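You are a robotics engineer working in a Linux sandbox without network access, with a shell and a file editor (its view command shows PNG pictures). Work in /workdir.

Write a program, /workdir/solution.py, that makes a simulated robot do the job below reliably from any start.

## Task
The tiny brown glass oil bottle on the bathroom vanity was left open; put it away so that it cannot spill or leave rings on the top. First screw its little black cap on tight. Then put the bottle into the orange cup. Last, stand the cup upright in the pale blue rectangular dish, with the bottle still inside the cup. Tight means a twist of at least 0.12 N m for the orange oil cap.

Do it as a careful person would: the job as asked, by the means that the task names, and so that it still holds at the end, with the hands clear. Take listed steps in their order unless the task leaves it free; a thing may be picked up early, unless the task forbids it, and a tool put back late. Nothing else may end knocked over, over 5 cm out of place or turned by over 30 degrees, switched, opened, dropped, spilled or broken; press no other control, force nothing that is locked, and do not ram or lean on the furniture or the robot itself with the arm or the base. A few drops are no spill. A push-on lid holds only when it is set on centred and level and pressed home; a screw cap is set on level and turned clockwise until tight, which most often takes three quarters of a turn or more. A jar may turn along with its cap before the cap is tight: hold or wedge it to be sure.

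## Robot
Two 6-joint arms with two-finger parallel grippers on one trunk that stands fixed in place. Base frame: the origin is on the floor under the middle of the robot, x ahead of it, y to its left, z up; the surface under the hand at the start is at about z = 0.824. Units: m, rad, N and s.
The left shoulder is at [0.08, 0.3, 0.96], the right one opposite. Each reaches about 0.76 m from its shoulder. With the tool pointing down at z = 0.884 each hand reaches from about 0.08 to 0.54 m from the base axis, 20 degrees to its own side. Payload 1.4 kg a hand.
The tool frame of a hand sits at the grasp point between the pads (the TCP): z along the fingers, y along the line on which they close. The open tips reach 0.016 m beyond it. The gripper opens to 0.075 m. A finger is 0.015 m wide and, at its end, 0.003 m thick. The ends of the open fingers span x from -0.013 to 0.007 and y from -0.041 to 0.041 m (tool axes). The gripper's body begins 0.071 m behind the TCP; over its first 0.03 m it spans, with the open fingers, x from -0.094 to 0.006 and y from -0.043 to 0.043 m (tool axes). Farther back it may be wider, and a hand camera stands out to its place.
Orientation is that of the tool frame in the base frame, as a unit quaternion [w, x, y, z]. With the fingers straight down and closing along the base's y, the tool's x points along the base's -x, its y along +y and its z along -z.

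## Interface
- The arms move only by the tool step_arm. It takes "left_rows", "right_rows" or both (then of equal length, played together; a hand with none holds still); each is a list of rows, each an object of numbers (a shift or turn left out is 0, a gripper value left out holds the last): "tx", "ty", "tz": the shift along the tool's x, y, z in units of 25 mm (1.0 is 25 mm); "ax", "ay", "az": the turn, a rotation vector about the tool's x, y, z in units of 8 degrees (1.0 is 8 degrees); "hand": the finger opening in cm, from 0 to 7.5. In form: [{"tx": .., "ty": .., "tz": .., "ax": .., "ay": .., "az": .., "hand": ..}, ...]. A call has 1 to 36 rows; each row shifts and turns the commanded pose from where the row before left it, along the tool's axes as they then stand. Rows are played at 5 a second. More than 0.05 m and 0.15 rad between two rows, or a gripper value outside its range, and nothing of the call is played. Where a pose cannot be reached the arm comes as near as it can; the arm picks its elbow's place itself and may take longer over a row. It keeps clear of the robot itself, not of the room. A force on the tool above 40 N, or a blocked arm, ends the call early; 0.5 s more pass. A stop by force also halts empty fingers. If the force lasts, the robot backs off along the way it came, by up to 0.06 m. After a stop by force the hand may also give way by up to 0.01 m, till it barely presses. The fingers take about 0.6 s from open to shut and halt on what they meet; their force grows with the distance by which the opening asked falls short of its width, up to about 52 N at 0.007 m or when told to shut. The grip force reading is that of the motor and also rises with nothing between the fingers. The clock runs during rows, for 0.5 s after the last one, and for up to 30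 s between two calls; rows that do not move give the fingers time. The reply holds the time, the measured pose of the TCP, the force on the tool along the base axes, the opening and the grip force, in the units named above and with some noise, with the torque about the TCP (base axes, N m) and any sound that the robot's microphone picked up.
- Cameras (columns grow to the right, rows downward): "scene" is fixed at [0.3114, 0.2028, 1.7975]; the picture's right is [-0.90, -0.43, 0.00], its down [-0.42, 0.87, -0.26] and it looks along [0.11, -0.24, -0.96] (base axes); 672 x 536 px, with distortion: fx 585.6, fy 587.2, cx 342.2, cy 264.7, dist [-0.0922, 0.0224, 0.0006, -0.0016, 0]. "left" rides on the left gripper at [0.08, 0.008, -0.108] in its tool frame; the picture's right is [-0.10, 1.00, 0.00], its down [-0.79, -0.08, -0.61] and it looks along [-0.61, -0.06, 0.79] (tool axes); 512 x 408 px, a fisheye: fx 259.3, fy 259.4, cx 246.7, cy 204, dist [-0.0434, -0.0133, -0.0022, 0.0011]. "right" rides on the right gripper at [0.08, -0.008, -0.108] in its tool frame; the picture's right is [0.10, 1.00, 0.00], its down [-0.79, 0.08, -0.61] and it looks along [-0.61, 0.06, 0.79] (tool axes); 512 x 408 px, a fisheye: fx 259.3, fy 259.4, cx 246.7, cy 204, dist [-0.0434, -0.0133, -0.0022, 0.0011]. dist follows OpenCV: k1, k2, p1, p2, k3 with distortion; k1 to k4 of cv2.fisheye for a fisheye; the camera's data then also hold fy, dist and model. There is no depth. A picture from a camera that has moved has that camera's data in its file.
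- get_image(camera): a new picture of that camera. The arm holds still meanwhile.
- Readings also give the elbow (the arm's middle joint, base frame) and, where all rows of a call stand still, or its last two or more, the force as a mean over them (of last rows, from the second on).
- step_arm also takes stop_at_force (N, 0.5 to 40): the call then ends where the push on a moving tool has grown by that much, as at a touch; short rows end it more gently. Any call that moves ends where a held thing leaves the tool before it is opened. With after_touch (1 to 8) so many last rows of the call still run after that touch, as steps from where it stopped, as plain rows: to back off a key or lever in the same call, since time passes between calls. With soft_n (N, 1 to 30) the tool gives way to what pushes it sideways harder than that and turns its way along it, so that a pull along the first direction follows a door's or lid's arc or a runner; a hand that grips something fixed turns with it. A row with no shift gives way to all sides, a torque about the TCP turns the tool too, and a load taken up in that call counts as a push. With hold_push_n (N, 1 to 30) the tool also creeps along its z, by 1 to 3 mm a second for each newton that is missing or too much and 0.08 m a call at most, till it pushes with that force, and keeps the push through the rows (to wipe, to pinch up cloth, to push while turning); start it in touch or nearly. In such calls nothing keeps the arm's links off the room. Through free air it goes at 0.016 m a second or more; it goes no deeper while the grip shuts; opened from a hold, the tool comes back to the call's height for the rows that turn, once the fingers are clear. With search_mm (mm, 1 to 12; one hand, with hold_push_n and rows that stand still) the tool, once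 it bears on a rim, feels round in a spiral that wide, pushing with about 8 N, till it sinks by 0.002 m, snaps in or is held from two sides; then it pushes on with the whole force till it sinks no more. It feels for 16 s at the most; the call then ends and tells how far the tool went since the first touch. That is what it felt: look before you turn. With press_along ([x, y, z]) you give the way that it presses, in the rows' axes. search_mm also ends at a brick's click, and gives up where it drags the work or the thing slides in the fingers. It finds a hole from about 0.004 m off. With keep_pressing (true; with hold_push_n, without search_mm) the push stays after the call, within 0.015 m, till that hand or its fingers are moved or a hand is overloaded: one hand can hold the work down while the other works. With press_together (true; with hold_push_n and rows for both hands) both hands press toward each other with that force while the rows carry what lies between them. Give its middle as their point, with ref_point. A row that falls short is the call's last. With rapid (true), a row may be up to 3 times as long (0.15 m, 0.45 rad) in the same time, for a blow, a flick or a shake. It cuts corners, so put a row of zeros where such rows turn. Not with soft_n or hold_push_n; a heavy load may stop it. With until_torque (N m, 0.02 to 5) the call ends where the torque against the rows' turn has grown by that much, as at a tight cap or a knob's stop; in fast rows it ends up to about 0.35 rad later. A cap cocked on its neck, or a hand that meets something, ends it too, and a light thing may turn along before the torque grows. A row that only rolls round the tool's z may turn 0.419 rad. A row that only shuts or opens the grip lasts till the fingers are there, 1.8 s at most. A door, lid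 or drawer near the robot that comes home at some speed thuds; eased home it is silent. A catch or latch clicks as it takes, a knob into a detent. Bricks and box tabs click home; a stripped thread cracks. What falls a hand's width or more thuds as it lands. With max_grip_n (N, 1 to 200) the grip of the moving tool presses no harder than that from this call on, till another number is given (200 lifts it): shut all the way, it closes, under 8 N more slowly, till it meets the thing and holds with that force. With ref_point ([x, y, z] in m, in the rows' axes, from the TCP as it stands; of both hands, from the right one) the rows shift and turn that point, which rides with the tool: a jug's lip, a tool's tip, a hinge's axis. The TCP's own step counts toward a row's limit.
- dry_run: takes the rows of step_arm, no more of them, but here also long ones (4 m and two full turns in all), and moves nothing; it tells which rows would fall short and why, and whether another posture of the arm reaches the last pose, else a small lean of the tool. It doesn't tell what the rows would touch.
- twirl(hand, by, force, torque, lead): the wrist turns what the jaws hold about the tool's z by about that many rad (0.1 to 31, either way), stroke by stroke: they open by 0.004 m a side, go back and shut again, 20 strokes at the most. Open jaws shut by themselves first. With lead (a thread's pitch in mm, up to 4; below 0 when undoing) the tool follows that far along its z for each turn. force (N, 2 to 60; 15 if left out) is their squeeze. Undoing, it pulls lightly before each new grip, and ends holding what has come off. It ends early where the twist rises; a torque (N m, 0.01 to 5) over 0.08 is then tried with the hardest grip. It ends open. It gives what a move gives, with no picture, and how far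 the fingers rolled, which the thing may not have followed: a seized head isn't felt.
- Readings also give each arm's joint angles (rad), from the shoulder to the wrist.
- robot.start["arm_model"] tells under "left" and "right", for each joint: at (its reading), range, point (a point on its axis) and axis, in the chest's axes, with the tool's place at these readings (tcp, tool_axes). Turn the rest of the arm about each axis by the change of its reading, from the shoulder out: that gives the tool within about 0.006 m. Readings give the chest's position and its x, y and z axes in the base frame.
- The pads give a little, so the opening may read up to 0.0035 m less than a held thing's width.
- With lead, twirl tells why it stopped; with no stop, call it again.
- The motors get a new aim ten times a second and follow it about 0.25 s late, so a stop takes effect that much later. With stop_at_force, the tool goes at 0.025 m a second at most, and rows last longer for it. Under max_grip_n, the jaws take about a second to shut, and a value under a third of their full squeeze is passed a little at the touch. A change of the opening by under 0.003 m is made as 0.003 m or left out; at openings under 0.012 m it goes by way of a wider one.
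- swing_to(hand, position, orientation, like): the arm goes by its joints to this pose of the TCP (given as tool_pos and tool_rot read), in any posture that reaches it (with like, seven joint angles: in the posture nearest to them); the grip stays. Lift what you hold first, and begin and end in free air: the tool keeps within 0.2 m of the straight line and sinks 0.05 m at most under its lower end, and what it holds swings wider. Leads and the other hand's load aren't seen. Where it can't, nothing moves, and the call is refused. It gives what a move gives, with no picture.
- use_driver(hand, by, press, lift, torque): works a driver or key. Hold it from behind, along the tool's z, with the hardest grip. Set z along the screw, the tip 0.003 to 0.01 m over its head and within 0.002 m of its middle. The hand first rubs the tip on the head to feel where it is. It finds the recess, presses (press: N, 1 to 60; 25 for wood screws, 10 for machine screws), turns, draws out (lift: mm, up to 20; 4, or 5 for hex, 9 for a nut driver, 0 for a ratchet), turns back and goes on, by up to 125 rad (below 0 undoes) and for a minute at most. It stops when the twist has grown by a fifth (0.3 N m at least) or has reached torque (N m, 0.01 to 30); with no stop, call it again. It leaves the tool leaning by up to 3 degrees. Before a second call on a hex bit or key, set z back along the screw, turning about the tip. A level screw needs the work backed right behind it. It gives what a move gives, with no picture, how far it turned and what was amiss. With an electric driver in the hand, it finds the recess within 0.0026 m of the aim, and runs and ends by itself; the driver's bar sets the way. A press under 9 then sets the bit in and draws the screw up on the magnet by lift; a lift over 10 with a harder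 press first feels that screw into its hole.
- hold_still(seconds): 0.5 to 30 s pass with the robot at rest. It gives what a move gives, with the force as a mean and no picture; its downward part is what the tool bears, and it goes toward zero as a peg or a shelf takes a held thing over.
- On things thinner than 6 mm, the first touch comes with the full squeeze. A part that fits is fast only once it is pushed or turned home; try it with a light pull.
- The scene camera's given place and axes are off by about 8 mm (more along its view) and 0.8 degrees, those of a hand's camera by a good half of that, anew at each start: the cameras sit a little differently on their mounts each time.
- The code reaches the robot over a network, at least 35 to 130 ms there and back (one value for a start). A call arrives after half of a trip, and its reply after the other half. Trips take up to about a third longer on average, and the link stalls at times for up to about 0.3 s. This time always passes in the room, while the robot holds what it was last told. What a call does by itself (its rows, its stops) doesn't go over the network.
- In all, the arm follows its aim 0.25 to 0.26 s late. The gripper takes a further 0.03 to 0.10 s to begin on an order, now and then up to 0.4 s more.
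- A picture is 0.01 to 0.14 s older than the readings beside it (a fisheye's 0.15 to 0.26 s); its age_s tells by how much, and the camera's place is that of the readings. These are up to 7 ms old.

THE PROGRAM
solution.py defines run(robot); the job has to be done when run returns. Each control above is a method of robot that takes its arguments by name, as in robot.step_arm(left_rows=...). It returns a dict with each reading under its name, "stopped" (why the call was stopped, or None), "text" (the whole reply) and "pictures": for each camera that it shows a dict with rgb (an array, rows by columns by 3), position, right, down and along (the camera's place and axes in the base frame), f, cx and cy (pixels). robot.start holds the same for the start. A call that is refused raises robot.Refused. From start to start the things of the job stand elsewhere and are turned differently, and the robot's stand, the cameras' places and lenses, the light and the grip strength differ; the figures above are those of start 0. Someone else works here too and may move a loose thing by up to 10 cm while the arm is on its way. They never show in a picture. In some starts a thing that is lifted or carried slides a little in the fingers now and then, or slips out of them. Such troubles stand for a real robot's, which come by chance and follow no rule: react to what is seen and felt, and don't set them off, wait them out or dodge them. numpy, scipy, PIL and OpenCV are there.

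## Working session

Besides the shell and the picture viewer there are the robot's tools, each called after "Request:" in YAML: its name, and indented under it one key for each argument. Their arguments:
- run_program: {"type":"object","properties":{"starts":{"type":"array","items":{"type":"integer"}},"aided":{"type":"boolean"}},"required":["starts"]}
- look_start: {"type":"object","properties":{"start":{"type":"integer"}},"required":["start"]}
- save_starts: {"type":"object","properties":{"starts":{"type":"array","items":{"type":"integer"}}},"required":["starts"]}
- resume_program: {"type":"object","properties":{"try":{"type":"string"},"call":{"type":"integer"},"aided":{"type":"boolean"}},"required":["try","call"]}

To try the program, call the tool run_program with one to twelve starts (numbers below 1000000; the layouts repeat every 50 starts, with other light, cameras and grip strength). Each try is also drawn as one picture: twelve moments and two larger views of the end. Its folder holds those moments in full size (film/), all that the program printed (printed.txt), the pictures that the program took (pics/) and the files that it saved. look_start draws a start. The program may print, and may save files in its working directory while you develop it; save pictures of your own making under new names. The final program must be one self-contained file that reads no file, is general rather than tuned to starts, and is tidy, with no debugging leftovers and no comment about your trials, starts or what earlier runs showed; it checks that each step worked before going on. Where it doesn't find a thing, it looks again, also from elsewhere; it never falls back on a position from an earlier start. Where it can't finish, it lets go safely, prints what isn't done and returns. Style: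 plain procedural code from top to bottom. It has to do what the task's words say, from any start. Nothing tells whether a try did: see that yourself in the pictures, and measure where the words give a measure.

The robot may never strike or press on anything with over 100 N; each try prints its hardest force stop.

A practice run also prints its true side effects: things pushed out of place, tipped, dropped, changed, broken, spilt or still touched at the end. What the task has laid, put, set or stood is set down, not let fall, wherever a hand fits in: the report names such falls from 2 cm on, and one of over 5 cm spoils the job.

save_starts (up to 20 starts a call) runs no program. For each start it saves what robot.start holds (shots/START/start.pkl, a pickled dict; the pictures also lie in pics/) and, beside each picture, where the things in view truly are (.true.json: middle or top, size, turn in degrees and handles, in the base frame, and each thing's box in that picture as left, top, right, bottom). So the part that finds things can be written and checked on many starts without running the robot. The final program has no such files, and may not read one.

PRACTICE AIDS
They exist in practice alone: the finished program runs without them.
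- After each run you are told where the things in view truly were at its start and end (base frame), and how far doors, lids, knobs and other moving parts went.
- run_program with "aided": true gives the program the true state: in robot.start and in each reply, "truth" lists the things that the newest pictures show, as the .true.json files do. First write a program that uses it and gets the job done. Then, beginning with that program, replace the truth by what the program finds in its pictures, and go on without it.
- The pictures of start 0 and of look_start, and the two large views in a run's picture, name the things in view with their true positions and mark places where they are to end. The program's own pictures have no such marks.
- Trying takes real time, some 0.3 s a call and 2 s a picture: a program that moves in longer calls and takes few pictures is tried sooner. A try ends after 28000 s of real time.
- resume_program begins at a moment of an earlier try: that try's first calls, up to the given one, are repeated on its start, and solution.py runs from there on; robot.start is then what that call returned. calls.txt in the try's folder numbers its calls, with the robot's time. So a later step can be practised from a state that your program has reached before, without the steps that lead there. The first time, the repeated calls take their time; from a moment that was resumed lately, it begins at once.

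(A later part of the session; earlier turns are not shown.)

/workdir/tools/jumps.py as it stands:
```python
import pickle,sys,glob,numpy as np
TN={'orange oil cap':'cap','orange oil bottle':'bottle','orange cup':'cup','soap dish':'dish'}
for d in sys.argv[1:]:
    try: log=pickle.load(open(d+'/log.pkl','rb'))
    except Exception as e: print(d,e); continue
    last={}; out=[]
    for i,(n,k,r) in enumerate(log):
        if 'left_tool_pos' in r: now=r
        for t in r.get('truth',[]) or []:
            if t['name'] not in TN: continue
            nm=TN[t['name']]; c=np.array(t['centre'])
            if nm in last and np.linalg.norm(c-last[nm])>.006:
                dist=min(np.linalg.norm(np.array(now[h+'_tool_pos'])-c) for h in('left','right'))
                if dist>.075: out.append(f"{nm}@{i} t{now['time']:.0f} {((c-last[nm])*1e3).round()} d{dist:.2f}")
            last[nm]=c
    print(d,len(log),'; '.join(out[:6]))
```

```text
truly, at the end (base frame, m): orange oil bottle middle [0.446, -0.146, 0.867], turned 103.0 degrees; orange cup middle [0.443, -0.142, 0.877], turned -57.0 degrees; soap dish middle [0.441, -0.137, 0.839], turned 129.0 degrees; coil hair tie middle [0.401, -0.394, 0.974], turned 35.0 degrees; fuchsia lipstick middle [0.378, -0.449, 0.995], turned -45.0 degrees; fuchsia lipstick cap middle [0.378, -0.449, 1.02], turned -45.0 degrees; hair dryer cord middle [0.432, -0.401, 0.927]; coil hair tie middle [0.393, -0.495, 0.974], turned -5.0 degrees; curling iron switch middle [0.465, -0.312, 0.866], slid to 0.0 (shut 0.0, open 0.012); glass ring dish middle [0.453, -0.445, 0.985], turned -45.0 degrees; orange oil cap middle [0.446, -0.146, 0.896], turned -144.0 degrees; curling iron middle [0.508, -0.355, 0.843], turned -45.0 degrees; black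 claw clip middle [0.444, -0.535, 0.989], turned -30.0 degrees; black claw clip jaw middle [0.433, -0.554, 0.985], turned to -0.0 degrees (shut 0.0, open 45.0); coil hair tie middle [0.503, -0.503, 0.974], turned -45.0 degrees; curling iron clamp middle [0.542, -0.389, 0.861], turned to -0.0 degrees (shut 0.0, open 20.0)
truly, parts that move: curling iron clamp turns from 0 (shut) to 20 (open) degrees: -0 at the start, -0 to -0 on the way, -0 at the end; water spray trigger turns from 0 (shut) to 22 (open) degrees: -0 at the start, -0 to -0 on the way, -0 at the end; toilet flush lever turns from 0 (shut) to 32 (open) degrees: -0 at the start, -0 to -0 on the way, -0 at the end; black claw clip jaw turns from 0 (shut) to 45 (open) degrees: -0 at the start, -0 to -0 on the way, -0 at the end; curling iron switch slides from 0 (shut) to 12 (open) mm: 0 at the start, 0 to 0 on the way, 0 at the end; hair dryer switch slides from 0 (shut) to 18 (open) mm: 0 at the start, 0 to 0 on the way, 0 at the end; sink stopper slides from 0 (shut) to 6 (open) mm: 0 at the start, 0 to 0 on the way, 0 at the end; beard wash pump slides from 0 (shut) to 14 (open) mm: -0 at the start, -0 to -0 on the way, -0 at the end
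done: the capped bottle stands in the cup, and the cup in the dish

start 66: the program ran to its end; ended at 409 s after 208 calls; force stops 0; side effects: none; picture: runs/022_start66/film.png
truly, at the start (base frame, m): orange oil bottle middle [0.433, 0.032, 0.858], turned -151.0 degrees; orange cup middle [0.515, 0.1, 0.872], turned 13.0 degrees; soap dish middle [0.471, -0.164, 0.839], turned -29.0 degrees; curling iron middle [0.508, -0.355, 0.843], turned -45.0 degrees; hair dryer cord middle [0.432, -0.401, 0.927]; coil hair tie middle [0.401, -0.394, 0.974], turned 35.0 degrees; curling iron clamp middle [0.542, -0.389, 0.861], turned to -0.0 degrees (shut 0.0, open 20.0); curling iron cord middle [0.525, -0.306, 0.719]; water spray trigger middle [0.607, -0.275, 0.96], turned to -0.0 degrees (shut 0.0, open 22.0); fuchsia lipstick middle [0.378, -0.449, 0.995], turned -45.0 degrees; glass ring dish middle [0.453, -0.445, 0.985], turned -45.0 degrees; water spray bottle middle [0.636, -0.291, 0.917], turned -120.0 degrees; fuchsia lipstick cap middle [0.378, -0.449, 1.02], turned -45.0 degrees; orange oil cap middle [0.643, 0.205, 0.837], turned -45.0 degrees; coil hair tie middle [0.393, -0.495, 0.974], turned -5.0 degrees; toilet flush lever middle [0.439, -0.482, 0.728], turned to -0.0 degrees (shut 0.0, open 32.0)
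truly, at the end (base frame, m): orange oil bottle middle [0.475, -0.167, 0.867], turned -168.0 degrees; orange cup middle [0.472, -0.163, 0.877], turned -10.0 degrees; soap dish middle [0.471, -0.164, 0.839], turned -29.0 degrees; coil hair tie middle [0.401, -0.394, 0.974], turned 35.0 degrees; fuchsia lipstick middle [0.378, -0.449, 0.995], turned -45.0 degrees; fuchsia lipstick cap middle [0.378, -0.449, 1.02], turned -45.0 degrees; hair dryer cord middle [0.432, -0.401, 0.927]; curling iron switch middle [0.465, -0.312, 0.866], slid to 0.0 (shut 0.0, open 0.012); coil hair tie middle [0.393, -0.495, 0.974], turned -5.0 degrees; glass ring dish middle [0.453, -0.445, 0.985], turned -45.0 degrees; orange oil cap middle [0.475, -0.167, 0.896], turned -142.0 degrees; curling iron middle [0.508, -0.355, 0.843], turned -45.0 degrees; black claw clip middle [0.444, -0.535, 0.989], turned -30.0 degrees; black claw clip jaw middle [0.433, -0.554, 0.985], turned to -0.0 degrees (shut 0.0, open 45.0); curling iron clamp middle [0.542, -0.389, 0.861], turned to -0.0 degrees (shut 0.0, open 20.0); coil hair tie middle [0.503, -0.503, 0.974], turned -45.0 degrees
truly, parts that move: curling iron clamp turns from 0 (shut) to 20 (open) degrees: -0 at the start, -0 to -0 on the way, -0 at the end; water spray trigger turns from 0 (shut) to 22 (open) degrees: -0 at the start, -0 to -0 on the way, -0 at the end; toilet flush lever turns from 0 (shut) to 32 (open) degrees: -0 at the start, -0 to -0 on the way, -0 at the end; curling iron switch slides from 0 (shut) to 12 (open) mm: 0 at the start, 0 to 0 on the way, 0 at the end; black claw clip jaw turns from 0 (shut) to 45 (open) degrees: -0 at the start, -0 to -0 on the way, -0 at the end; sink stopper slides from 0 (shut) to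 6 (open) mm: 0 at the start, 0 to 0 on the way, 0 at the end; beard wash pump slides from 0 (shut) to 14 (open) mm: -0 at the start, -0 to -0 on the way, -0 at the end; cold sink handle turns from 0 (shut) to 70 (open) degrees: 0 at the start, 0 to 0 on the way, 0 at the end
done: the capped bottle stands in the cup, and the cup in the dish

start 67: the program ran to its end; ended at 449 s after 223 calls; force stops 0; side effects: none; picture: runs/022_start67/film.png
truly, at the start (base frame, m): orange oil bottle middle [0.455, 0.02, 0.858], turned -30.0 degrees; orange cup middle [0.543, 0.124, 0.872], turned 141.0 degrees; soap dish middle [0.424, -0.115, 0.839], turned -122.0 degrees; curling iron middle [0.508, -0.355, 0.843], turned -45.0 degrees; hair dryer cord middle [0.432, -0.401, 0.927]; curling iron clamp middle [0.542, -0.389, 0.861], turned to -0.0 degrees (shut 0.0, open 20.0); curling iron cord middle [0.525, -0.306, 0.719]; water spray trigger middle [0.607, -0.275, 0.96], turned to -0.0 degrees (shut 0.0, open 22.0); fuchsia lipstick middle [0.378, -0.449, 0.995], turned -45.0 degrees; glass ring dish middle [0.453, -0.445, 0.985], turned -45.0 degrees; water spray bottle middle [0.636, -0.291, 0.917], turned -120.0 degrees; fuchsia lipstick cap middle [0.378, -0.449, 1.02], turned -45.0 degrees; orange oil cap middle [0.643, 0.205, 0.837], turned -45.0 degrees; coil hair tie middle [0.393, -0.495, 0.974], turned -5.0 degrees; toilet flush lever middle [0.439, -0.482, 0.728], turned to -0.0 degrees (shut 0.0, open 32.0); coil hair tie middle [0.503, -0.503, 0.974], turned -45.0 degrees
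truly, at the end (base frame, m): orange oil bottle middle [0.426, -0.118, 0.867], turned -22.0 degrees; orange cup middle [0.424, -0.117, 0.877], turned 126.0 degrees; soap dish middle [0.424, -0.115, 0.839], turned -123.0 degrees; coil hair tie middle [0.401, -0.394, 0.974], turned 35.0 degrees; fuchsia lipstick middle [0.378, -0.449, 0.995], turned -45.0 degrees; fuchsia lipstick cap middle [0.378, -0.449, 1.02], turned -45.0 degrees; hair dryer cord middle [0.432, -0.401, 0.927]; curling iron switch middle [0.465, -0.312, 0.866], slid to 0.0 (shut 0.0, open 0.012); coil hair tie middle [0.393, -0.495, 0.974], turned -5.0 degrees; glass ring dish middle [0.453, -0.445, 0.985], turned -45.0 degrees; orange oil cap middle [0.426, -0.118, 0.896], turned -96.0 degrees; curling iron middle [0.508, -0.355, 0.843], turned -45.0 degrees; black claw clip middle [0.444, -0.535, 0.989], turned -30.0 degrees; black claw clip jaw middle [0.433, -0.554, 0.985], turned to -0.0 degrees (shut 0.0, open 45.0); coil hair tie middle [0.503, -0.503, 0.974], turned -45.0 degrees; curling iron clamp middle [0.542, -0.389, 0.861], turned to -0.0 degrees (shut 0.0, open 20.0)
truly, parts that move: curling iron clamp turns from 0 (shut) to 20 (open) degrees: -0 at the start, -0 to -0 on the way, -0 at the end; water spray trigger turns from 0 (shut) to 22 (open) degrees: -0 at the start, -0 to -0 on the way, -0 at the end; toilet flush lever turns from 0 (shut) to 32 (open) degrees: -0 at the start, -0 to -0 on the way, -0 at the end; black claw clip jaw turns from 0 (shut) to 45 (open) degrees: -0 at the start, -0 to -0 on the way, -0 at the end; curling iron switch slides from 0 (shut) to 12 (open) mm: 0 at the start, 0 to 0 on the way, 0 at the end; hair dryer switch slides from 0 (shut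) to 18 (open) mm: 0 at the start, 0 to 0 on the way, 0 at the end; sink stopper slides from 0 (shut) to 6 (open) mm: 0 at the start, 0 to 0 on the way, 0 at the end; beard wash pump slides from 0 (shut) to 14 (open) mm: -0 at the start, -0 to -0 on the way, -0 at the end
done: the capped bottle stands in the cup, and the cup in the dish

start 68: the program ran to its end; ended at 445 s after 235 calls; force stops 0; side effects: none; picture: runs/022_start68/film.png
truly, at the start (base frame, m): orange oil bottle middle [0.486, 0.033, 0.858], turned 46.0 degrees; orange cup middle [0.524, 0.108, 0.872], turned -32.0 degrees; soap dish middle [0.474, -0.167, 0.839], turned 123.0 degrees; curling iron middle [0.508, -0.355, 0.843], turned -45.0 degrees; hair dryer cord middle [0.432, -0.401, 0.927]; coil hair tie middle [0.401, -0.394, 0.974], turned 35.0 degrees; curling iron clamp middle [0.542, -0.389, 0.861], turned to -0.0 degrees (shut 0.0, open 20.0); curling iron cord middle [0.525, -0.306, 0.719]; water spray trigger middle [0.607, -0.275, 0.96], turned to -0.0 degrees (shut 0.0, open 22.0); fuchsia lipstick middle [0.378, -0.449, 0.995], turned -45.0 degrees; glass ring dish middle [0.453, -0.445, 0.985], turned -45.0 degrees; water spray bottle middle [0.636, -0.291, 0.917], turned -120.0 degrees; fuchsia lipstick cap middle [0.378, -0.449, 1.02], turned -45.0 degrees; orange oil cap middle [0.643, 0.205, 0.837], turned -45.0 degrees; coil hair tie middle [0.393, -0.495, 0.974], turned -5.0 degrees; toilet flush lever middle [0.439, -0.482, 0.728], turned to -0.0 degrees (shut 0.0, open 32.0)
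truly, at the end (base frame, m): orange oil bottle middle [0.479, -0.171, 0.867], turned 31.0 degrees; orange cup middle [0.478, -0.17, 0.877], turned -56.0 degrees; soap dish middle [0.474, -0.167, 0.839], turned 123.0 degrees; coil hair tie middle [0.401, -0.394, 0.974], turned 35.0 degrees; fuchsia lipstick middle [0.378, -0.449, 0.995], turned -45.0 degrees; fuchsia lipstick cap middle [0.378, -0.449, 1.02], turned -45.0 degrees; hair dryer cord middle [0.432, -0.401, 0.927]; curling iron switch middle [0.465, -0.312, 0.866], slid to 0.0 (shut 0.0, open 0.012); coil hair tie middle [0.393, -0.495, 0.974], turned -5.0 degrees; glass ring dish middle [0.453, -0.445, 0.985], turned -45.0 degrees; orange oil cap middle [0.479, -0.171, 0.896], turned -129.0 degrees; curling iron middle [0.508, -0.355, 0.843], turned -45.0 degrees; black claw clip middle [0.444, -0.535, 0.989], turned -30.0 degrees; black claw clip jaw middle [0.433, -0.554, 0.985], turned to -0.0 degrees (shut 0.0, open 45.0); coil hair tie middle [0.503, -0.503, 0.974], turned -45.0 degrees; curling iron clamp middle [0.542, -0.389, 0.861], turned to -0.0 degrees (shut 0.0, open 20.0)
truly, parts that move: curling iron clamp turns from 0 (shut) to 20 (open) degrees: -0 at the start, -0 to -0 on the way, -0 at the end; water spray trigger turns from 0 (shut) to 22 (open) degrees: -0 at the start, -0 to -0 on the way, -0 at the end; toilet flush lever turns from 0 (shut) to 32 (open) degrees: -0 at the start, -0 to -0 on the way, -0 at the end; curling iron switch slides from 0 (shut) to 12 (open) mm: 0 at the start, 0 to 0 on the way, 0 at the end; sink stopper slides from 0 (shut) to 6 (open) mm: 0 at the start, 0 to 0 on the way, 0 at the end; black claw clip jaw turns from 0 (shut) to 45 (open) degrees: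 -0 at the start, -0 to -0 on the way, -0 at the end; beard wash pump slides from 0 (shut) to 14 (open) mm: -0 at the start, -0 to -0 on the way, -0 at the end; cold sink handle turns from 0 (shut) to 70 (open) degrees: 0 at the start, 0 to 0 on the way, 0 at the end
done: the capped bottle stands in the cup, and the cup in the dish

start 69: the program ran to its end; ended at 436 s after 234 calls; force stops 0; side effects: none; picture: runs/022_start69/film.png
truly, at the start (base frame, m): orange oil bottle middle [0.386, 0.004, 0.858], turned -107.0 degrees; orange cup middle [0.566, 0.153, 0.872], turned 83.0 degrees; soap dish middle [0.456, -0.115, 0.839], turned 136.0 degrees; curling iron middle [0.508, -0.355, 0.843], turned -45.0 degrees; hair dryer cord middle [0.432, -0.401, 0.927]; curling iron clamp middle [0.542, -0.389, 0.861], turned to -0.0 degrees (shut 0.0, open 20.0); curling iron cord middle [0.525, -0.306, 0.719]; water spray trigger middle [0.607, -0.275, 0.96], turned to -0.0 degrees (shut 0.0, open 22.0); glass ring dish middle [0.453, -0.445, 0.985], turned -45.0 degrees; water spray bottle middle [0.636, -0.291, 0.917], turned -120.0 degrees; fuchsia lipstick cap middle [0.378, -0.449, 1.02], turned -45.0 degrees; orange oil cap middle [0.643, 0.205, 0.837], turned -45.0 degrees; coil hair tie middle [0.393, -0.495, 0.974], turned -5.0 degrees; toilet flush lever middle [0.439, -0.482, 0.728], turned to -0.0 degrees (shut 0.0, open 32.0); coil hair tie middle [0.503, -0.503, 0.974], turned -45.0 degrees; beard wash bottle middle [0.716, -0.26, 0.899], turned -155.0 degrees
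truly, at the end (base frame, m): orange oil bottle middle [0.462, -0.118, 0.867], turned -119.0 degrees; orange cup middle [0.458, -0.114, 0.877], turned 54.0 degrees; soap dish middle [0.456, -0.115, 0.839], turned 136.0 degrees; coil hair tie middle [0.401, -0.394, 0.974], turned 35.0 degrees; fuchsia lipstick middle [0.378, -0.449, 0.995], turned -45.0 degrees; fuchsia lipstick cap middle [0.378, -0.449, 1.02], turned -45.0 degrees; hair dryer cord middle [0.432, -0.401, 0.927]; curling iron switch middle [0.465, -0.312, 0.866], slid to 0.0 (shut 0.0, open 0.012); coil hair tie middle [0.393, -0.495, 0.974], turned -5.0 degrees; glass ring dish middle [0.453, -0.445, 0.985], turned -45.0 degrees; orange oil cap middle [0.462, -0.118, 0.896], turned -101.0 degrees; curling iron middle [0.508, -0.355, 0.843], turned -45.0 degrees; black claw clip middle [0.444, -0.535, 0.989], turned -30.0 degrees; black claw clip jaw middle [0.433, -0.554, 0.985], turned to -0.0 degrees (shut 0.0, open 45.0); hair dryer switch middle [0.2, -0.615, 1.021], slid to 0.0 (shut 0.0, open 0.018); curling iron clamp middle [0.542, -0.389, 0.861], turned to -0.0 degrees (shut 0.0, open 20.0)
truly, parts that move: curling iron clamp turns from 0 (shut) to 20 (open) degrees: -0 at the start, -0 to -0 on the way, -0 at the end; water spray trigger turns from 0 (shut) to 22 (open) degrees: -0 at the start, -0 to -0 on the way, -0 at the end; toilet flush lever turns from 0 (shut) to 32 (open) degrees: -0 at the start, -0 to -0 on the way, -0 at the end; beard wash pump slides from 0 (shut) to 14 (open) mm: -0 at the start, -0 to -0 on the way, -0 at the end; curling iron switch slides from 0 (shut) to 12 (open) mm: 0 at the start, 0 to 0 on the way, 0 at the end; sink stopper slides from 0 (shut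) to 6 (open) mm: 0 at the start, 0 to 0 on the way, 0 at the end; black claw clip jaw turns from 0 (shut) to 45 (open) degrees: -0 at the start, -0 to -0 on the way, -0 at the end; cold sink handle turns from 0 (shut) to 70 (open) degrees: 0 at the start, 0 to 0 on the way, 0 at the end
trouble: the right hand was stopped (out of reach)
done: the capped bottle stands in the cup, and the cup in the dish

start 70: the program ran to its end; ended at 445 s after 233 calls; force stops 0; side effects: none; picture: runs/022_start70/film.png
truly, at the start (base frame, m): orange oil bottle middle [0.486, 0.008, 0.858], turned 39.0 degrees; orange cup middle [0.52, 0.101, 0.872], turned -51.0 degrees; soap dish middle [0.477, -0.173, 0.839], turned 111.0 degrees; curling iron middle [0.508, -0.355, 0.843], turned -45.0 degrees; hair dryer cord middle [0.432, -0.401, 0.927]; curling iron clamp middle [0.542, -0.389, 0.861], turned to -0.0 degrees (shut 0.0, open 20.0); curling iron cord middle [0.525, -0.306, 0.719]; water spray trigger middle [0.607, -0.275, 0.96], turned to -0.0 degrees (shut 0.0, open 22.0); glass ring dish middle [0.453, -0.445, 0.985], turned -45.0 degrees; water spray bottle middle [0.636, -0.291, 0.917], turned -120.0 degrees; fuchsia lipstick cap middle [0.378, -0.449, 1.02], turned -45.0 degrees; orange oil cap middle [0.643, 0.205, 0.837], turned -45.0 degrees; coil hair tie middle [0.393, -0.495, 0.974], turned -5.0 degrees; toilet flush lever middle [0.439, -0.482, 0.728], turned to -0.0 degrees (shut 0.0, open 32.0); coil hair tie middle [0.503, -0.503, 0.974], turned -45.0 degrees; black claw clip middle [0.444, -0.535, 0.989], turned -30.0 degrees
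truly, at the end (base frame, m): orange oil bottle middle [0.488, -0.178, 0.867], turned 24.0 degrees; orange cup middle [0.485, -0.174, 0.877], turned -75.0 degrees; soap dish middle [0.477, -0.173, 0.839], turned 111.0 degrees; coil hair tie middle [0.401, -0.394, 0.974], turned 35.0 degrees; fuchsia lipstick middle [0.378, -0.449, 0.995], turned -45.0 degrees; fuchsia lipstick cap middle [0.378, -0.449, 1.02], turned -45.0 degrees; hair dryer cord middle [0.432, -0.401, 0.927]; curling iron switch middle [0.465, -0.312, 0.866], slid to 0.0 (shut 0.0, open 0.012); coil hair tie middle [0.393, -0.495, 0.974], turned -5.0 degrees; glass ring dish middle [0.453, -0.445, 0.985], turned -45.0 degrees; orange oil cap middle [0.488, -0.178, 0.896], turned -134.0 degrees; curling iron middle [0.508, -0.355, 0.843], turned -45.0 degrees; black claw clip middle [0.444, -0.535, 0.989], turned -30.0 degrees; black claw clip jaw middle [0.433, -0.554, 0.985], turned to -0.0 degrees (shut 0.0, open 45.0); curling iron clamp middle [0.542, -0.389, 0.861], turned to -0.0 degrees (shut 0.0, open 20.0); coil hair tie middle [0.503, -0.503, 0.974], turned -45.0 degrees
truly, parts that move: curling iron clamp turns from 0 (shut) to 20 (open) degrees: -0 at the start, -0 to -0 on the way, -0 at the end; water spray trigger turns from 0 (shut) to 22 (open) degrees: -0 at the start, -0 to -0 on the way, -0 at the end; toilet flush lever turns from 0 (shut) to 32 (open) degrees: -0 at the start, -0 to -0 on the way, -0 at the end; black claw clip jaw turns from 0 (shut) to 45 (open) degrees: -0 at the start, -0 to -0 on the way, -0 at the end; hair dryer switch slides from 0 (shut) to 18 (open) mm: 0 at the start, 0 to 0 on the way, 0 at the end; curling iron switch slides from 0 (shut)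 to 12 (open) mm: 0 at the start, 0 to 0 on the way, 0 at the end; sink stopper slides from 0 (shut) to 6 (open) mm: 0 at the start, 0 to 0 on the way, 0 at the end; beard wash pump slides from 0 (shut) to 14 (open) mm: -0 at the start, -0 to -0 on the way, -0 at the end
done: the capped bottle stands in the cup, and the cup in the dish

start 71: the program ran to its end; ended at 741 s after 408 calls; force stops 0; side effects: none; picture: runs/022_start71/film.png
truly, at the start (base frame, m): orange oil bottle middle [0.447, -0.064, 0.858], turned -122.0 degrees; orange cup middle [0.53, 0.048, 0.872], turned 150.0 degrees; soap dish middle [0.482, -0.26, 0.839], turned -38.0 degrees; curling iron middle [0.508, -0.426, 0.843], turned -45.0 degrees; hair dryer cord middle [0.432, -0.472, 0.927]; coil hair tie middle [0.401, -0.465, 0.974], turned 35.0 degrees; curling iron clamp middle [0.542, -0.46, 0.861], turned to -0.0 degrees (shut 0.0, open 20.0); curling iron cord middle [0.525, -0.377, 0.719]; water spray trigger middle [0.607, -0.345, 0.96], turned to -0.0 degrees (shut 0.0, open 22.0); glass ring dish middle [0.453, -0.516, 0.985], turned -45.0 degrees; fuchsia lipstick middle [0.378, -0.52, 0.995], turned -45.0 degrees; water spray bottle middle [0.636, -0.362, 0.917], turned -120.0 degrees; fuchsia lipstick cap middle [0.378, -0.52, 1.02], turned -45.0 degrees; coil hair tie middle [0.393, -0.566, 0.974], turned -5.0 degrees; toilet flush lever middle [0.439, -0.553, 0.728], turned to -0.0 degrees (shut 0.0, open 32.0); orange oil cap middle [0.643, 0.134, 0.837], turned -45.0 degrees
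truly, at the end (base frame, m): orange oil bottle middle [0.484, -0.262, 0.867], turned -145.0 degrees; orange cup middle [0.482, -0.259, 0.877], turned 118.0 degrees; soap dish middle [0.482, -0.26, 0.839], turned -38.0 degrees; coil hair tie middle [0.401, -0.465, 0.974], turned 35.0 degrees; orange oil cap middle [0.484, -0.262, 0.896], turned -149.0 degrees; curling iron switch middle [0.465, -0.383, 0.866], slid to 0.0 (shut 0.0, open 0.012); hair dryer cord middle [0.432, -0.472, 0.927]; fuchsia lipstick middle [0.378, -0.52, 0.995], turned -45.0 degrees; fuchsia lipstick cap middle [0.378, -0.52, 1.02], turned -45.0 degrees; glass ring dish middle [0.453, -0.516, 0.985], turned -45.0 degrees; coil hair tie middle [0.393, -0.566, 0.974], turned -5.0 degrees; curling iron middle [0.508, -0.426, 0.843], turned -45.0 degrees; water spray trigger middle [0.607, -0.345, 0.96], turned to -0.0 degrees (shut 0.0, open 22.0); curling iron clamp middle [0.542, -0.46, 0.861], turned to -0.0 degrees (shut 0.0, open 20.0); black claw clip middle [0.444, -0.606, 0.989], turned -30.0 degrees; coil hair tie middle [0.503, -0.574, 0.974], turned -45.0 degrees
truly, parts that move: curling iron clamp turns from 0 (shut) to 20 (open) degrees: -0 at the start, -0 to -0 on the way, -0 at the end; water spray trigger turns from 0 (shut) to 22 (open) degrees: -0 at the start, -0 to -0 on the way, -0 at the end; toilet flush lever turns from 0 (shut) to 32 (open) degrees: -0 at the start, -0 to -0 on the way, -0 at the end; black claw clip jaw turns from 0 (shut) to 45 (open) degrees: -0 at the start, -0 to -0 on the way, -0 at the end; curling iron switch slides from 0 (shut) to 12 (open) mm: 0 at the start, 0 to 0 on the way, 0 at the end; sink stopper slides from 0 (shut) to 6 (open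) mm: 0 at the start, 0 to 0 on the way, 0 at the end; beard wash pump slides from 0 (shut) to 14 (open) mm: -0 at the start, -0 to -0 on the way, -0 at the end; cold sink handle turns from 0 (shut) to 70 (open) degrees: 0 at the start, 0 to 0 on the way, 0 at the end
trouble: the bottle cannot be held where it stands
trouble: the bottle cannot be held where it stands
trouble: there is no room to turn the cap
trouble: there is no room to turn the cap
trouble: there is no room to turn the cap
done: the capped bottle stands in the cup, and the cup in the dish

start 73: the program ran to its end; ended at 460 s after 247 calls; force stops 0; side effects: none; picture: runs/022_start73/film.png
truly, at the start (base frame, m): orange oil bottle middle [0.447, -0.003, 0.858], turned 141.0 degrees; orange cup middle [0.585, 0.165, 0.872], turned 140.0 degrees; soap dish middle [0.473, -0.158, 0.839], turned -7.0 degrees; curling iron middle [0.508, -0.355, 0.843], turned -45.0 degrees; hair dryer cord middle [0.432, -0.401, 0.927]; coil hair tie middle [0.401, -0.394, 0.974], turned 35.0 degrees; curling iron clamp middle [0.542, -0.389, 0.861], turned to -0.0 degrees (shut 0.0, open 20.0); curling iron cord middle [0.525, -0.306, 0.719]; water spray trigger middle [0.607, -0.275, 0.96], turned to -0.0 degrees (shut 0.0, open 22.0); fuchsia lipstick middle [0.378, -0.449, 0.995], turned -45.0 degrees; glass ring dish middle [0.453, -0.445, 0.985], turned -45.0 degrees; water spray bottle middle [0.636, -0.291, 0.917], turned -120.0 degrees; fuchsia lipstick cap middle [0.378, -0.449, 1.02], turned -45.0 degrees; orange oil cap middle [0.643, 0.205, 0.837], turned -45.0 degrees; coil hair tie middle [0.393, -0.495, 0.974], turned -5.0 degrees; toilet flush lever middle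 [0.439, -0.482, 0.728], turned to -0.0 degrees (shut 0.0, open 32.0)
truly, at the end (base frame, m): orange oil bottle middle [0.475, -0.16, 0.867], turned 135.0 degrees; orange cup middle [0.474, -0.158, 0.877], turned 106.0 degrees; soap dish middle [0.473, -0.158, 0.839], turned -7.0 degrees; coil hair tie middle [0.401, -0.394, 0.974], turned 35.0 degrees; fuchsia lipstick middle [0.378, -0.449, 0.995], turned -45.0 degrees; fuchsia lipstick cap middle [0.378, -0.449, 1.02], turned -45.0 degrees; hair dryer cord middle [0.432, -0.401, 0.927]; curling iron switch middle [0.465, -0.312, 0.866], slid to 0.0 (shut 0.0, open 0.012); coil hair tie middle [0.393, -0.495, 0.974], turned -5.0 degrees; glass ring dish middle [0.453, -0.445, 0.985], turned -45.0 degrees; orange oil cap middle [0.475, -0.16, 0.896], turned -104.0 degrees; curling iron middle [0.508, -0.355, 0.843], turned -45.0 degrees; black claw clip middle [0.444, -0.535, 0.989], turned -30.0 degrees; black claw clip jaw middle [0.433, -0.554, 0.985], turned to -0.0 degrees (shut 0.0, open 45.0); curling iron clamp middle [0.542, -0.389, 0.861], turned to -0.0 degrees (shut 0.0, open 20.0); coil hair tie middle [0.503, -0.503, 0.974], turned -45.0 degrees
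truly, parts that move: curling iron clamp turns from 0 (shut) to 20 (open) degrees: -0 at the start, -0 to -0 on the way, -0 at the end; water spray trigger turns from 0 (shut) to 22 (open) degrees: -0 at the start, -0 to -0 on the way, -0 at the end; toilet flush lever turns from 0 (shut) to 32 (open) degrees: -0 at the start, -0 to -0 on the way, -0 at the end; curling iron switch slides from 0 (shut) to 12 (open) mm: 0 at the start, 0 to 0 on the way, 0 at the end; black claw clip jaw turns from 0 (shut) to 45 (open) degrees: -0 at the start, -0 to -0 on the way, -0 at the end; beard wash pump slides from 0 (shut) to 14 (open) mm: -0 at the start, -0 to -0 on the way, -0 at the end; sink stopper slides from 0 (shut) to 6 (open) mm: 0 at the start, 0 to 0 on the way, 0 at the end; cold sink handle turns from 0 (shut) to 70 (open) degrees: 0 at the start, 0 to 0 on the way, 0 at the end
done: the capped bottle stands in the cup, and the cup in the dish

start 79: the program ran to its end; ended at 506 s after 260 calls; force stops 0; side effects: none; picture: runs/022_start79/film.png
truly, at the start (base frame, m): orange oil bottle middle [0.459, -0.013, 0.858], turned -84.0 degrees; orange cup middle [0.541, 0.043, 0.872], turned 32.0 degrees; soap dish middle [0.477, -0.228, 0.839], turned -80.0 degrees; curling iron middle [0.508, -0.426, 0.843], turned -45.0 degrees; hair dryer cord middle [0.432, -0.472, 0.927]; coil hair tie middle [0.401, -0.465, 0.974], turned 35.0 degrees; curling iron clamp middle [0.542, -0.46, 0.861], turned to -0.0 degrees (shut 0.0, open 20.0); curling iron cord middle [0.525, -0.377, 0.719]; water spray trigger middle [0.607, -0.345, 0.96], turned to -0.0 degrees (shut 0.0, open 22.0); glass ring dish middle [0.453, -0.516,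 0.985], turned -45.0 degrees; water spray bottle middle [0.636, -0.362, 0.917], turned -120.0 degrees; orange oil cap middle [0.643, 0.134, 0.837], turned -45.0 degrees; toilet flush lever middle [0.439, -0.553, 0.728], turned to -0.0 degrees (shut 0.0, open 32.0); coil hair tie middle [0.503, -0.574, 0.974], turned -45.0 degrees; beard wash bottle middle [0.716, -0.33, 0.899], turned -155.0 degrees; beard wash pump middle [0.713, -0.324, 0.997], slid to -0.0 (shut 0.0, open 0.014)
truly, at the end (base frame, m): orange oil bottle middle [0.49, -0.044, 0.842], turned 70.0 degrees; orange cup middle [0.541, 0.043, 0.872], turned 32.0 degrees; soap dish middle [0.477, -0.228, 0.839], turned -80.0 degrees; coil hair tie middle [0.401, -0.465, 0.974], turned 35.0 degrees; curling iron switch middle [0.465, -0.383, 0.866], slid to 0.0 (shut 0.0, open 0.012); hair dryer cord middle [0.432, -0.472, 0.927]; fuchsia lipstick middle [0.378, -0.52, 0.995], turned -45.0 degrees; fuchsia lipstick cap middle [0.378, -0.52, 1.02], turned -45.0 degrees; glass ring dish middle [0.453, -0.516, 0.985], turned -45.0 degrees; coil hair tie middle [0.393, -0.566, 0.974], turned -5.0 degrees; curling iron middle [0.508, -0.426, 0.843], turned -45.0 degrees; curling iron clamp middle [0.542, -0.46, 0.861], turned to -0.0 degrees (shut 0.0, open 20.0); water spray trigger middle [0.607, -0.345, 0.96], turned to -0.0 degrees (shut 0.0, open 22.0); black claw clip middle [0.444, -0.606, 0.989], turned -30.0 degrees; orange oil cap middle [0.517, -0.054, 0.842], turned 70.0 degrees; coil hair tie middle [0.503, -0.574, 0.974], turned -45.0 degrees
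truly, parts that move: curling iron clamp turns from 0 (shut) to 20 (open) degrees: -0 at the start, -0 to -0 on the way, -0 at the end; water spray trigger turns from 0 (shut) to 22 (open) degrees: -0 at the start, -0 to -0 on the way, -0 at the end; toilet flush lever turns from 0 (shut) to 32 (open) degrees: -0 at the start, -0 to -0 on the way, -0 at the end; beard wash pump slides from 0 (shut) to 14 (open) mm: -0 at the start, -0 to -0 on the way, -0 at the end; curling iron switch slides from 0 (shut) to 12 (open) mm: 0 at the start, 0 to 0 on the way, 0 at the end; sink stopper slides from 0 (shut) to 6 (open) mm: 0 at the start, 0 to 0 on the way, 0 at the end; cold sink handle turns from 0 (shut) to 70 (open) degrees: 0 at the start, 0 to 0 on the way, 0 at the end; hot sink handle turns from 0 (shut) to 70 (open) degrees: 0 at the start, 0 to 0 on the way, 0 at the end
trouble: the left hand was stopped on its way (stopped in row 7 (left hand): the held thing left the tool; the commanded pose is now the measured one)
trouble: the bottle is not where it was
trouble: the bottle is not where it was
trouble: the bottle is not where it was
trouble: the bottle is not where it was
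trouble: the bottle is not where it was
trouble: the bottle is not where it was
trouble: the bottle is not where it was
trouble: the bottle is not where it was
trouble: the bottle is not where it was
not done: bottle in cup, cup in dish
```

```bash
cd /workdir; cp solution.py best_v3.py; awk '/^> put_bottle_in_cup/{f=1} f' runs/022_start79/dev.txt | head -48 | cut -c1-220; python3 tools/jumps.py runs/022*; python3 tools/slides.py runs/022*
```

```text
> put_bottle_in_cup [] call 171 t=370
> locate ['cup', 'bottle'] call 171 t=370
 pic28 scene cup:1.00/1.00 bottle:0.98/1.00 |  bottle[-8.9 -4.   0.5]t0/0 cup[-7.2 -5.2 -0.4]t0/0 0.1s
> grasp ['left', 'top', -0.712, 0.611] call 173 t=374
 pic29 left fingers:0.77/1.00 cup:0.92/1.00 bottle:0.81/1.00 |  bottle[-7.4 -3.6  0.5]t0/0 cup[-7.3 -5.4 -0.4]t0/0 0.1s
 pic30 scene cup:1.00/1.00 |  bottle[-7.4 -3.6  0.5]t0/0 cup[-7.3 -5.4 -0.4]t0/0 0.1s
 pic31 left fingers:0.82/1.00 cup:0.92/1.00 bottle:0.78/1.00 |  bottle[-7.5 -3.5  0.6]t0/0 cup[-7.3 -5.3 -0.4]t0/0 0.1s
 pic32 left fingers:0.82/1.00 cup:0.85/1.00 bottle:0.76/1.00 |  bottle[-7.6 -3.4  0.6]t0/0 cup[-7.3 -5.3 -0.5]t0/0 0.1s
    left p [439.38 -25.82 899.17] lag [-0.12  0.08  0.1   0.01  0.1  -0.01] F [1.2, -0.9, 0.6] T [0.02, 0.03, 0.0] w 0.0179 41.6
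  T  394.1 cap[451, -25, 887]y-130t1 bottle[450, -25, 859]y-81t1 cup[541, 43, 872]y32t0
> carry ['left', [0.469, -0.009, 0.829], 0.012] call 187 t=394
 pic33 left fingers:0.80/0.85 cup:0.86/1.00 bottle:0.71/0.66 |  bottle[-8.9 -0.9  0.9]t3/1 cup[-7.3 -5.3 -0.5]t0/0 0.2s
 pic34 left fingers:0.76/0.85 cup:0.87/1.00 bottle:0.78/0.66 |  bottle[-10.8  -0.9   1.6]t3/1 cup[-7.3 -5.3 -0.5]t0/0 0.2s
> carry ['left', [0.534, 0.038, 0.829], 0.1, ['cup']] call 193 t=398
   !! 194 step_arm ['stopped in row 7 (left hand): the held thing left the tool; the commanded pose is now the measured one']
trouble: the left hand was stopped on its way (stopped in row 7 (left hand): the held thing left the tool; the commanded pose is now the measured one)
> let_go ['left'] call 194 t=401
> let_go ['right'] call 196 t=406
> let_go ['left'] call 196 t=406
> let_go ['right'] call 196 t=406
> put_bottle_in_cup [] call 196 t=406
> locate ['cup', 'bottle'] call 196 t=406
 pic35 scene cup:1.00/1.00 |   cup[-7.3 -5.3 -0.5]t0/0 0.1s
   search scene bottle [482.65 -49.84 829.  ] 0.68
> grasp ['left', 'top', -0.688, 0.611] call 197 t=406
 pic36 left fingers:0.75/1.00 cup:0.89/1.00 bottle:0.13/1.00! |  bottle[-5.6 -4.7 16.5]t0/90 cup[-7.3 -5.3 -0.5]t0/0 0.2s
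   search left bottle [466.11 -29.67 829.  ] 0.42
 pic37 scene cup:0.98/0.62 |  bottle[-5.6 -4.8 16.5]t0/90 cup[-7.3 -5.3 -0.5]t0/0 0.1s
trouble: the bottle is not where it was
> let_go ['left'] call 202 t=413
> let_go ['right'] call 203 t=417
> let_go ['left'] call 203 t=417
> let_go ['right'] call 203 t=417
> put_bottle_in_cup [] call 203 t=417
> locate ['cup', 'bottle'] call 203 t=417
 pic38 scene cup:1.00/1.00 bottle:0.55/1.00 |  bottle[-5.7 -4.8 16.5]t0/90 cup[-7.3 -5.3 -0.5]t0/0 0.1s
> grasp ['left', 'top', -0.688, 0.611] call 204 t=417
 pic39 left fingers:0.73/1.00 cup:0.91/1.00 bottle:0.12/1.00! |  bottle[-5.7 -4.8 16.5]t0/90 cup[-7.3 -5.3 -0.5]t0/0 0.2s
   search left bottle [454.98 -20.94 829.  ] 0.44
 pic40 scene cup:0.98/0.61 |  bottle[-5.7 -4.9 16.5]t0/90 cup[-7.3 -5.3 -0.5]t0/0 0.1s
trouble: the bottle is not where it was
> let_go ['left'] call 209 t=424
> let_go ['right'] call 210 t=428
> let_go ['left'] call 210 t=428
> let_go ['right'] call 210 t=428
> put_bottle_in_cup [] call 210 t=428
> locate ['cup', 'bottle'] call 210 t=428
 pic41 scene cup:1.00/1.00 bottle:0.55/1.00 |  bottle[-5.7 -4.9 16.5]t0/90 cup[-7.3 -5.3 -0.5]t0/0 0.1s
runs/022_start10 256 bottle@254 t496 [  18. -176.    3.] d0.28; cap@254 t496 [  17. -175.    4.] d0.27
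runs/022_start6 246 cap@244 t482 [  27. -155.    1.] d0.28
runs/022_start65 212 
runs/022_start66 209 
runs/022_start67 224 
runs/022_start68 236 
runs/022_start69 235 cap@233 t435 [-108. -269.    5.] d0.29
runs/022_start70 234 
runs/022_start71 409 
runs/022_start73 248 bottle@246 t460 [  36. -167.    4.] d0.28; cap@246 t460 [  36. -166.    4.] d0.27
runs/022_start79 261 bottle@194 t401 [ 17. -37. -24.] d0.12; cap@194 t401 [ 44. -48. -53.] d0.13
runs/022_start9 208 cap@206 t418 [ -59. -275.    5.] d0.30
022_start10 cap@65 [1, 1, 3] t17; cap@194 [0, -1, -2] t8; cup@243 [1, 1, 3] t4
022_start6 bottle@52 [0, 1, 0] t3; cap@95 [-6, -1, 2] t17; cap@188 [10, 1, 8] t2; cup@233 [-1, 0, 3] t3
022_start65 cap@60 [7, -3, -9] t16; cap@147 [-1, -3, 1] t2; cup@199 [-1, -2, -3] t3
022_start66 cap@63 [3, -2, -4] t16; cap@151 [-2, -5, -1] t1; cup@196 [-3, 5, 0] t3
022_start67 cap@63 [2, 1, 0] t18; cap@172 [0, 2, 0] t3; cup@208 [-2, 1, -1] t3
022_start68 cap@93 [1, -4, -4] t16; cap@178 [-1, -2, 1] t1; cup@223 [-2, 0, 0] t3
022_start69 cap@83 [-4, 0, 15] t17; cap@177 [10, 0, 7] t2; cup@222 [-1, -4, 4] t4
022_start70 bottle@48 [-1, 1, 0] t4; cap@102 [0, 1, 3] t1; cap@179 [0, 2, 0] t2; cup@221 [-3, 3, 0] t3
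022_start71 bottle@50 [-1, 0, -1] t4; bottle@83 [-1, 0, -1] t3; cap@227 [1, -3, -3] t15; cap@358 [0, 2, 0] t2; cup@396 [-1, 11, 0] t4
022_start73 cup@48 [0, -1, 0] t1; cap@91 [3, -1, -1] t16; cap@185 [-2, -2, -1] t2; cup@234 [1, 0, 2] t5
022_start79 bottle@48 [-1, 0, -1] t2; cap@91 [1, 1, 2] t15; cap@196 [-171, -308, 86] t90
022_start9 cap@59 [0, 2, -4] t18; cap@149 [11, 2, 7] t2; cup@195 [2, 4, 1] t3
```

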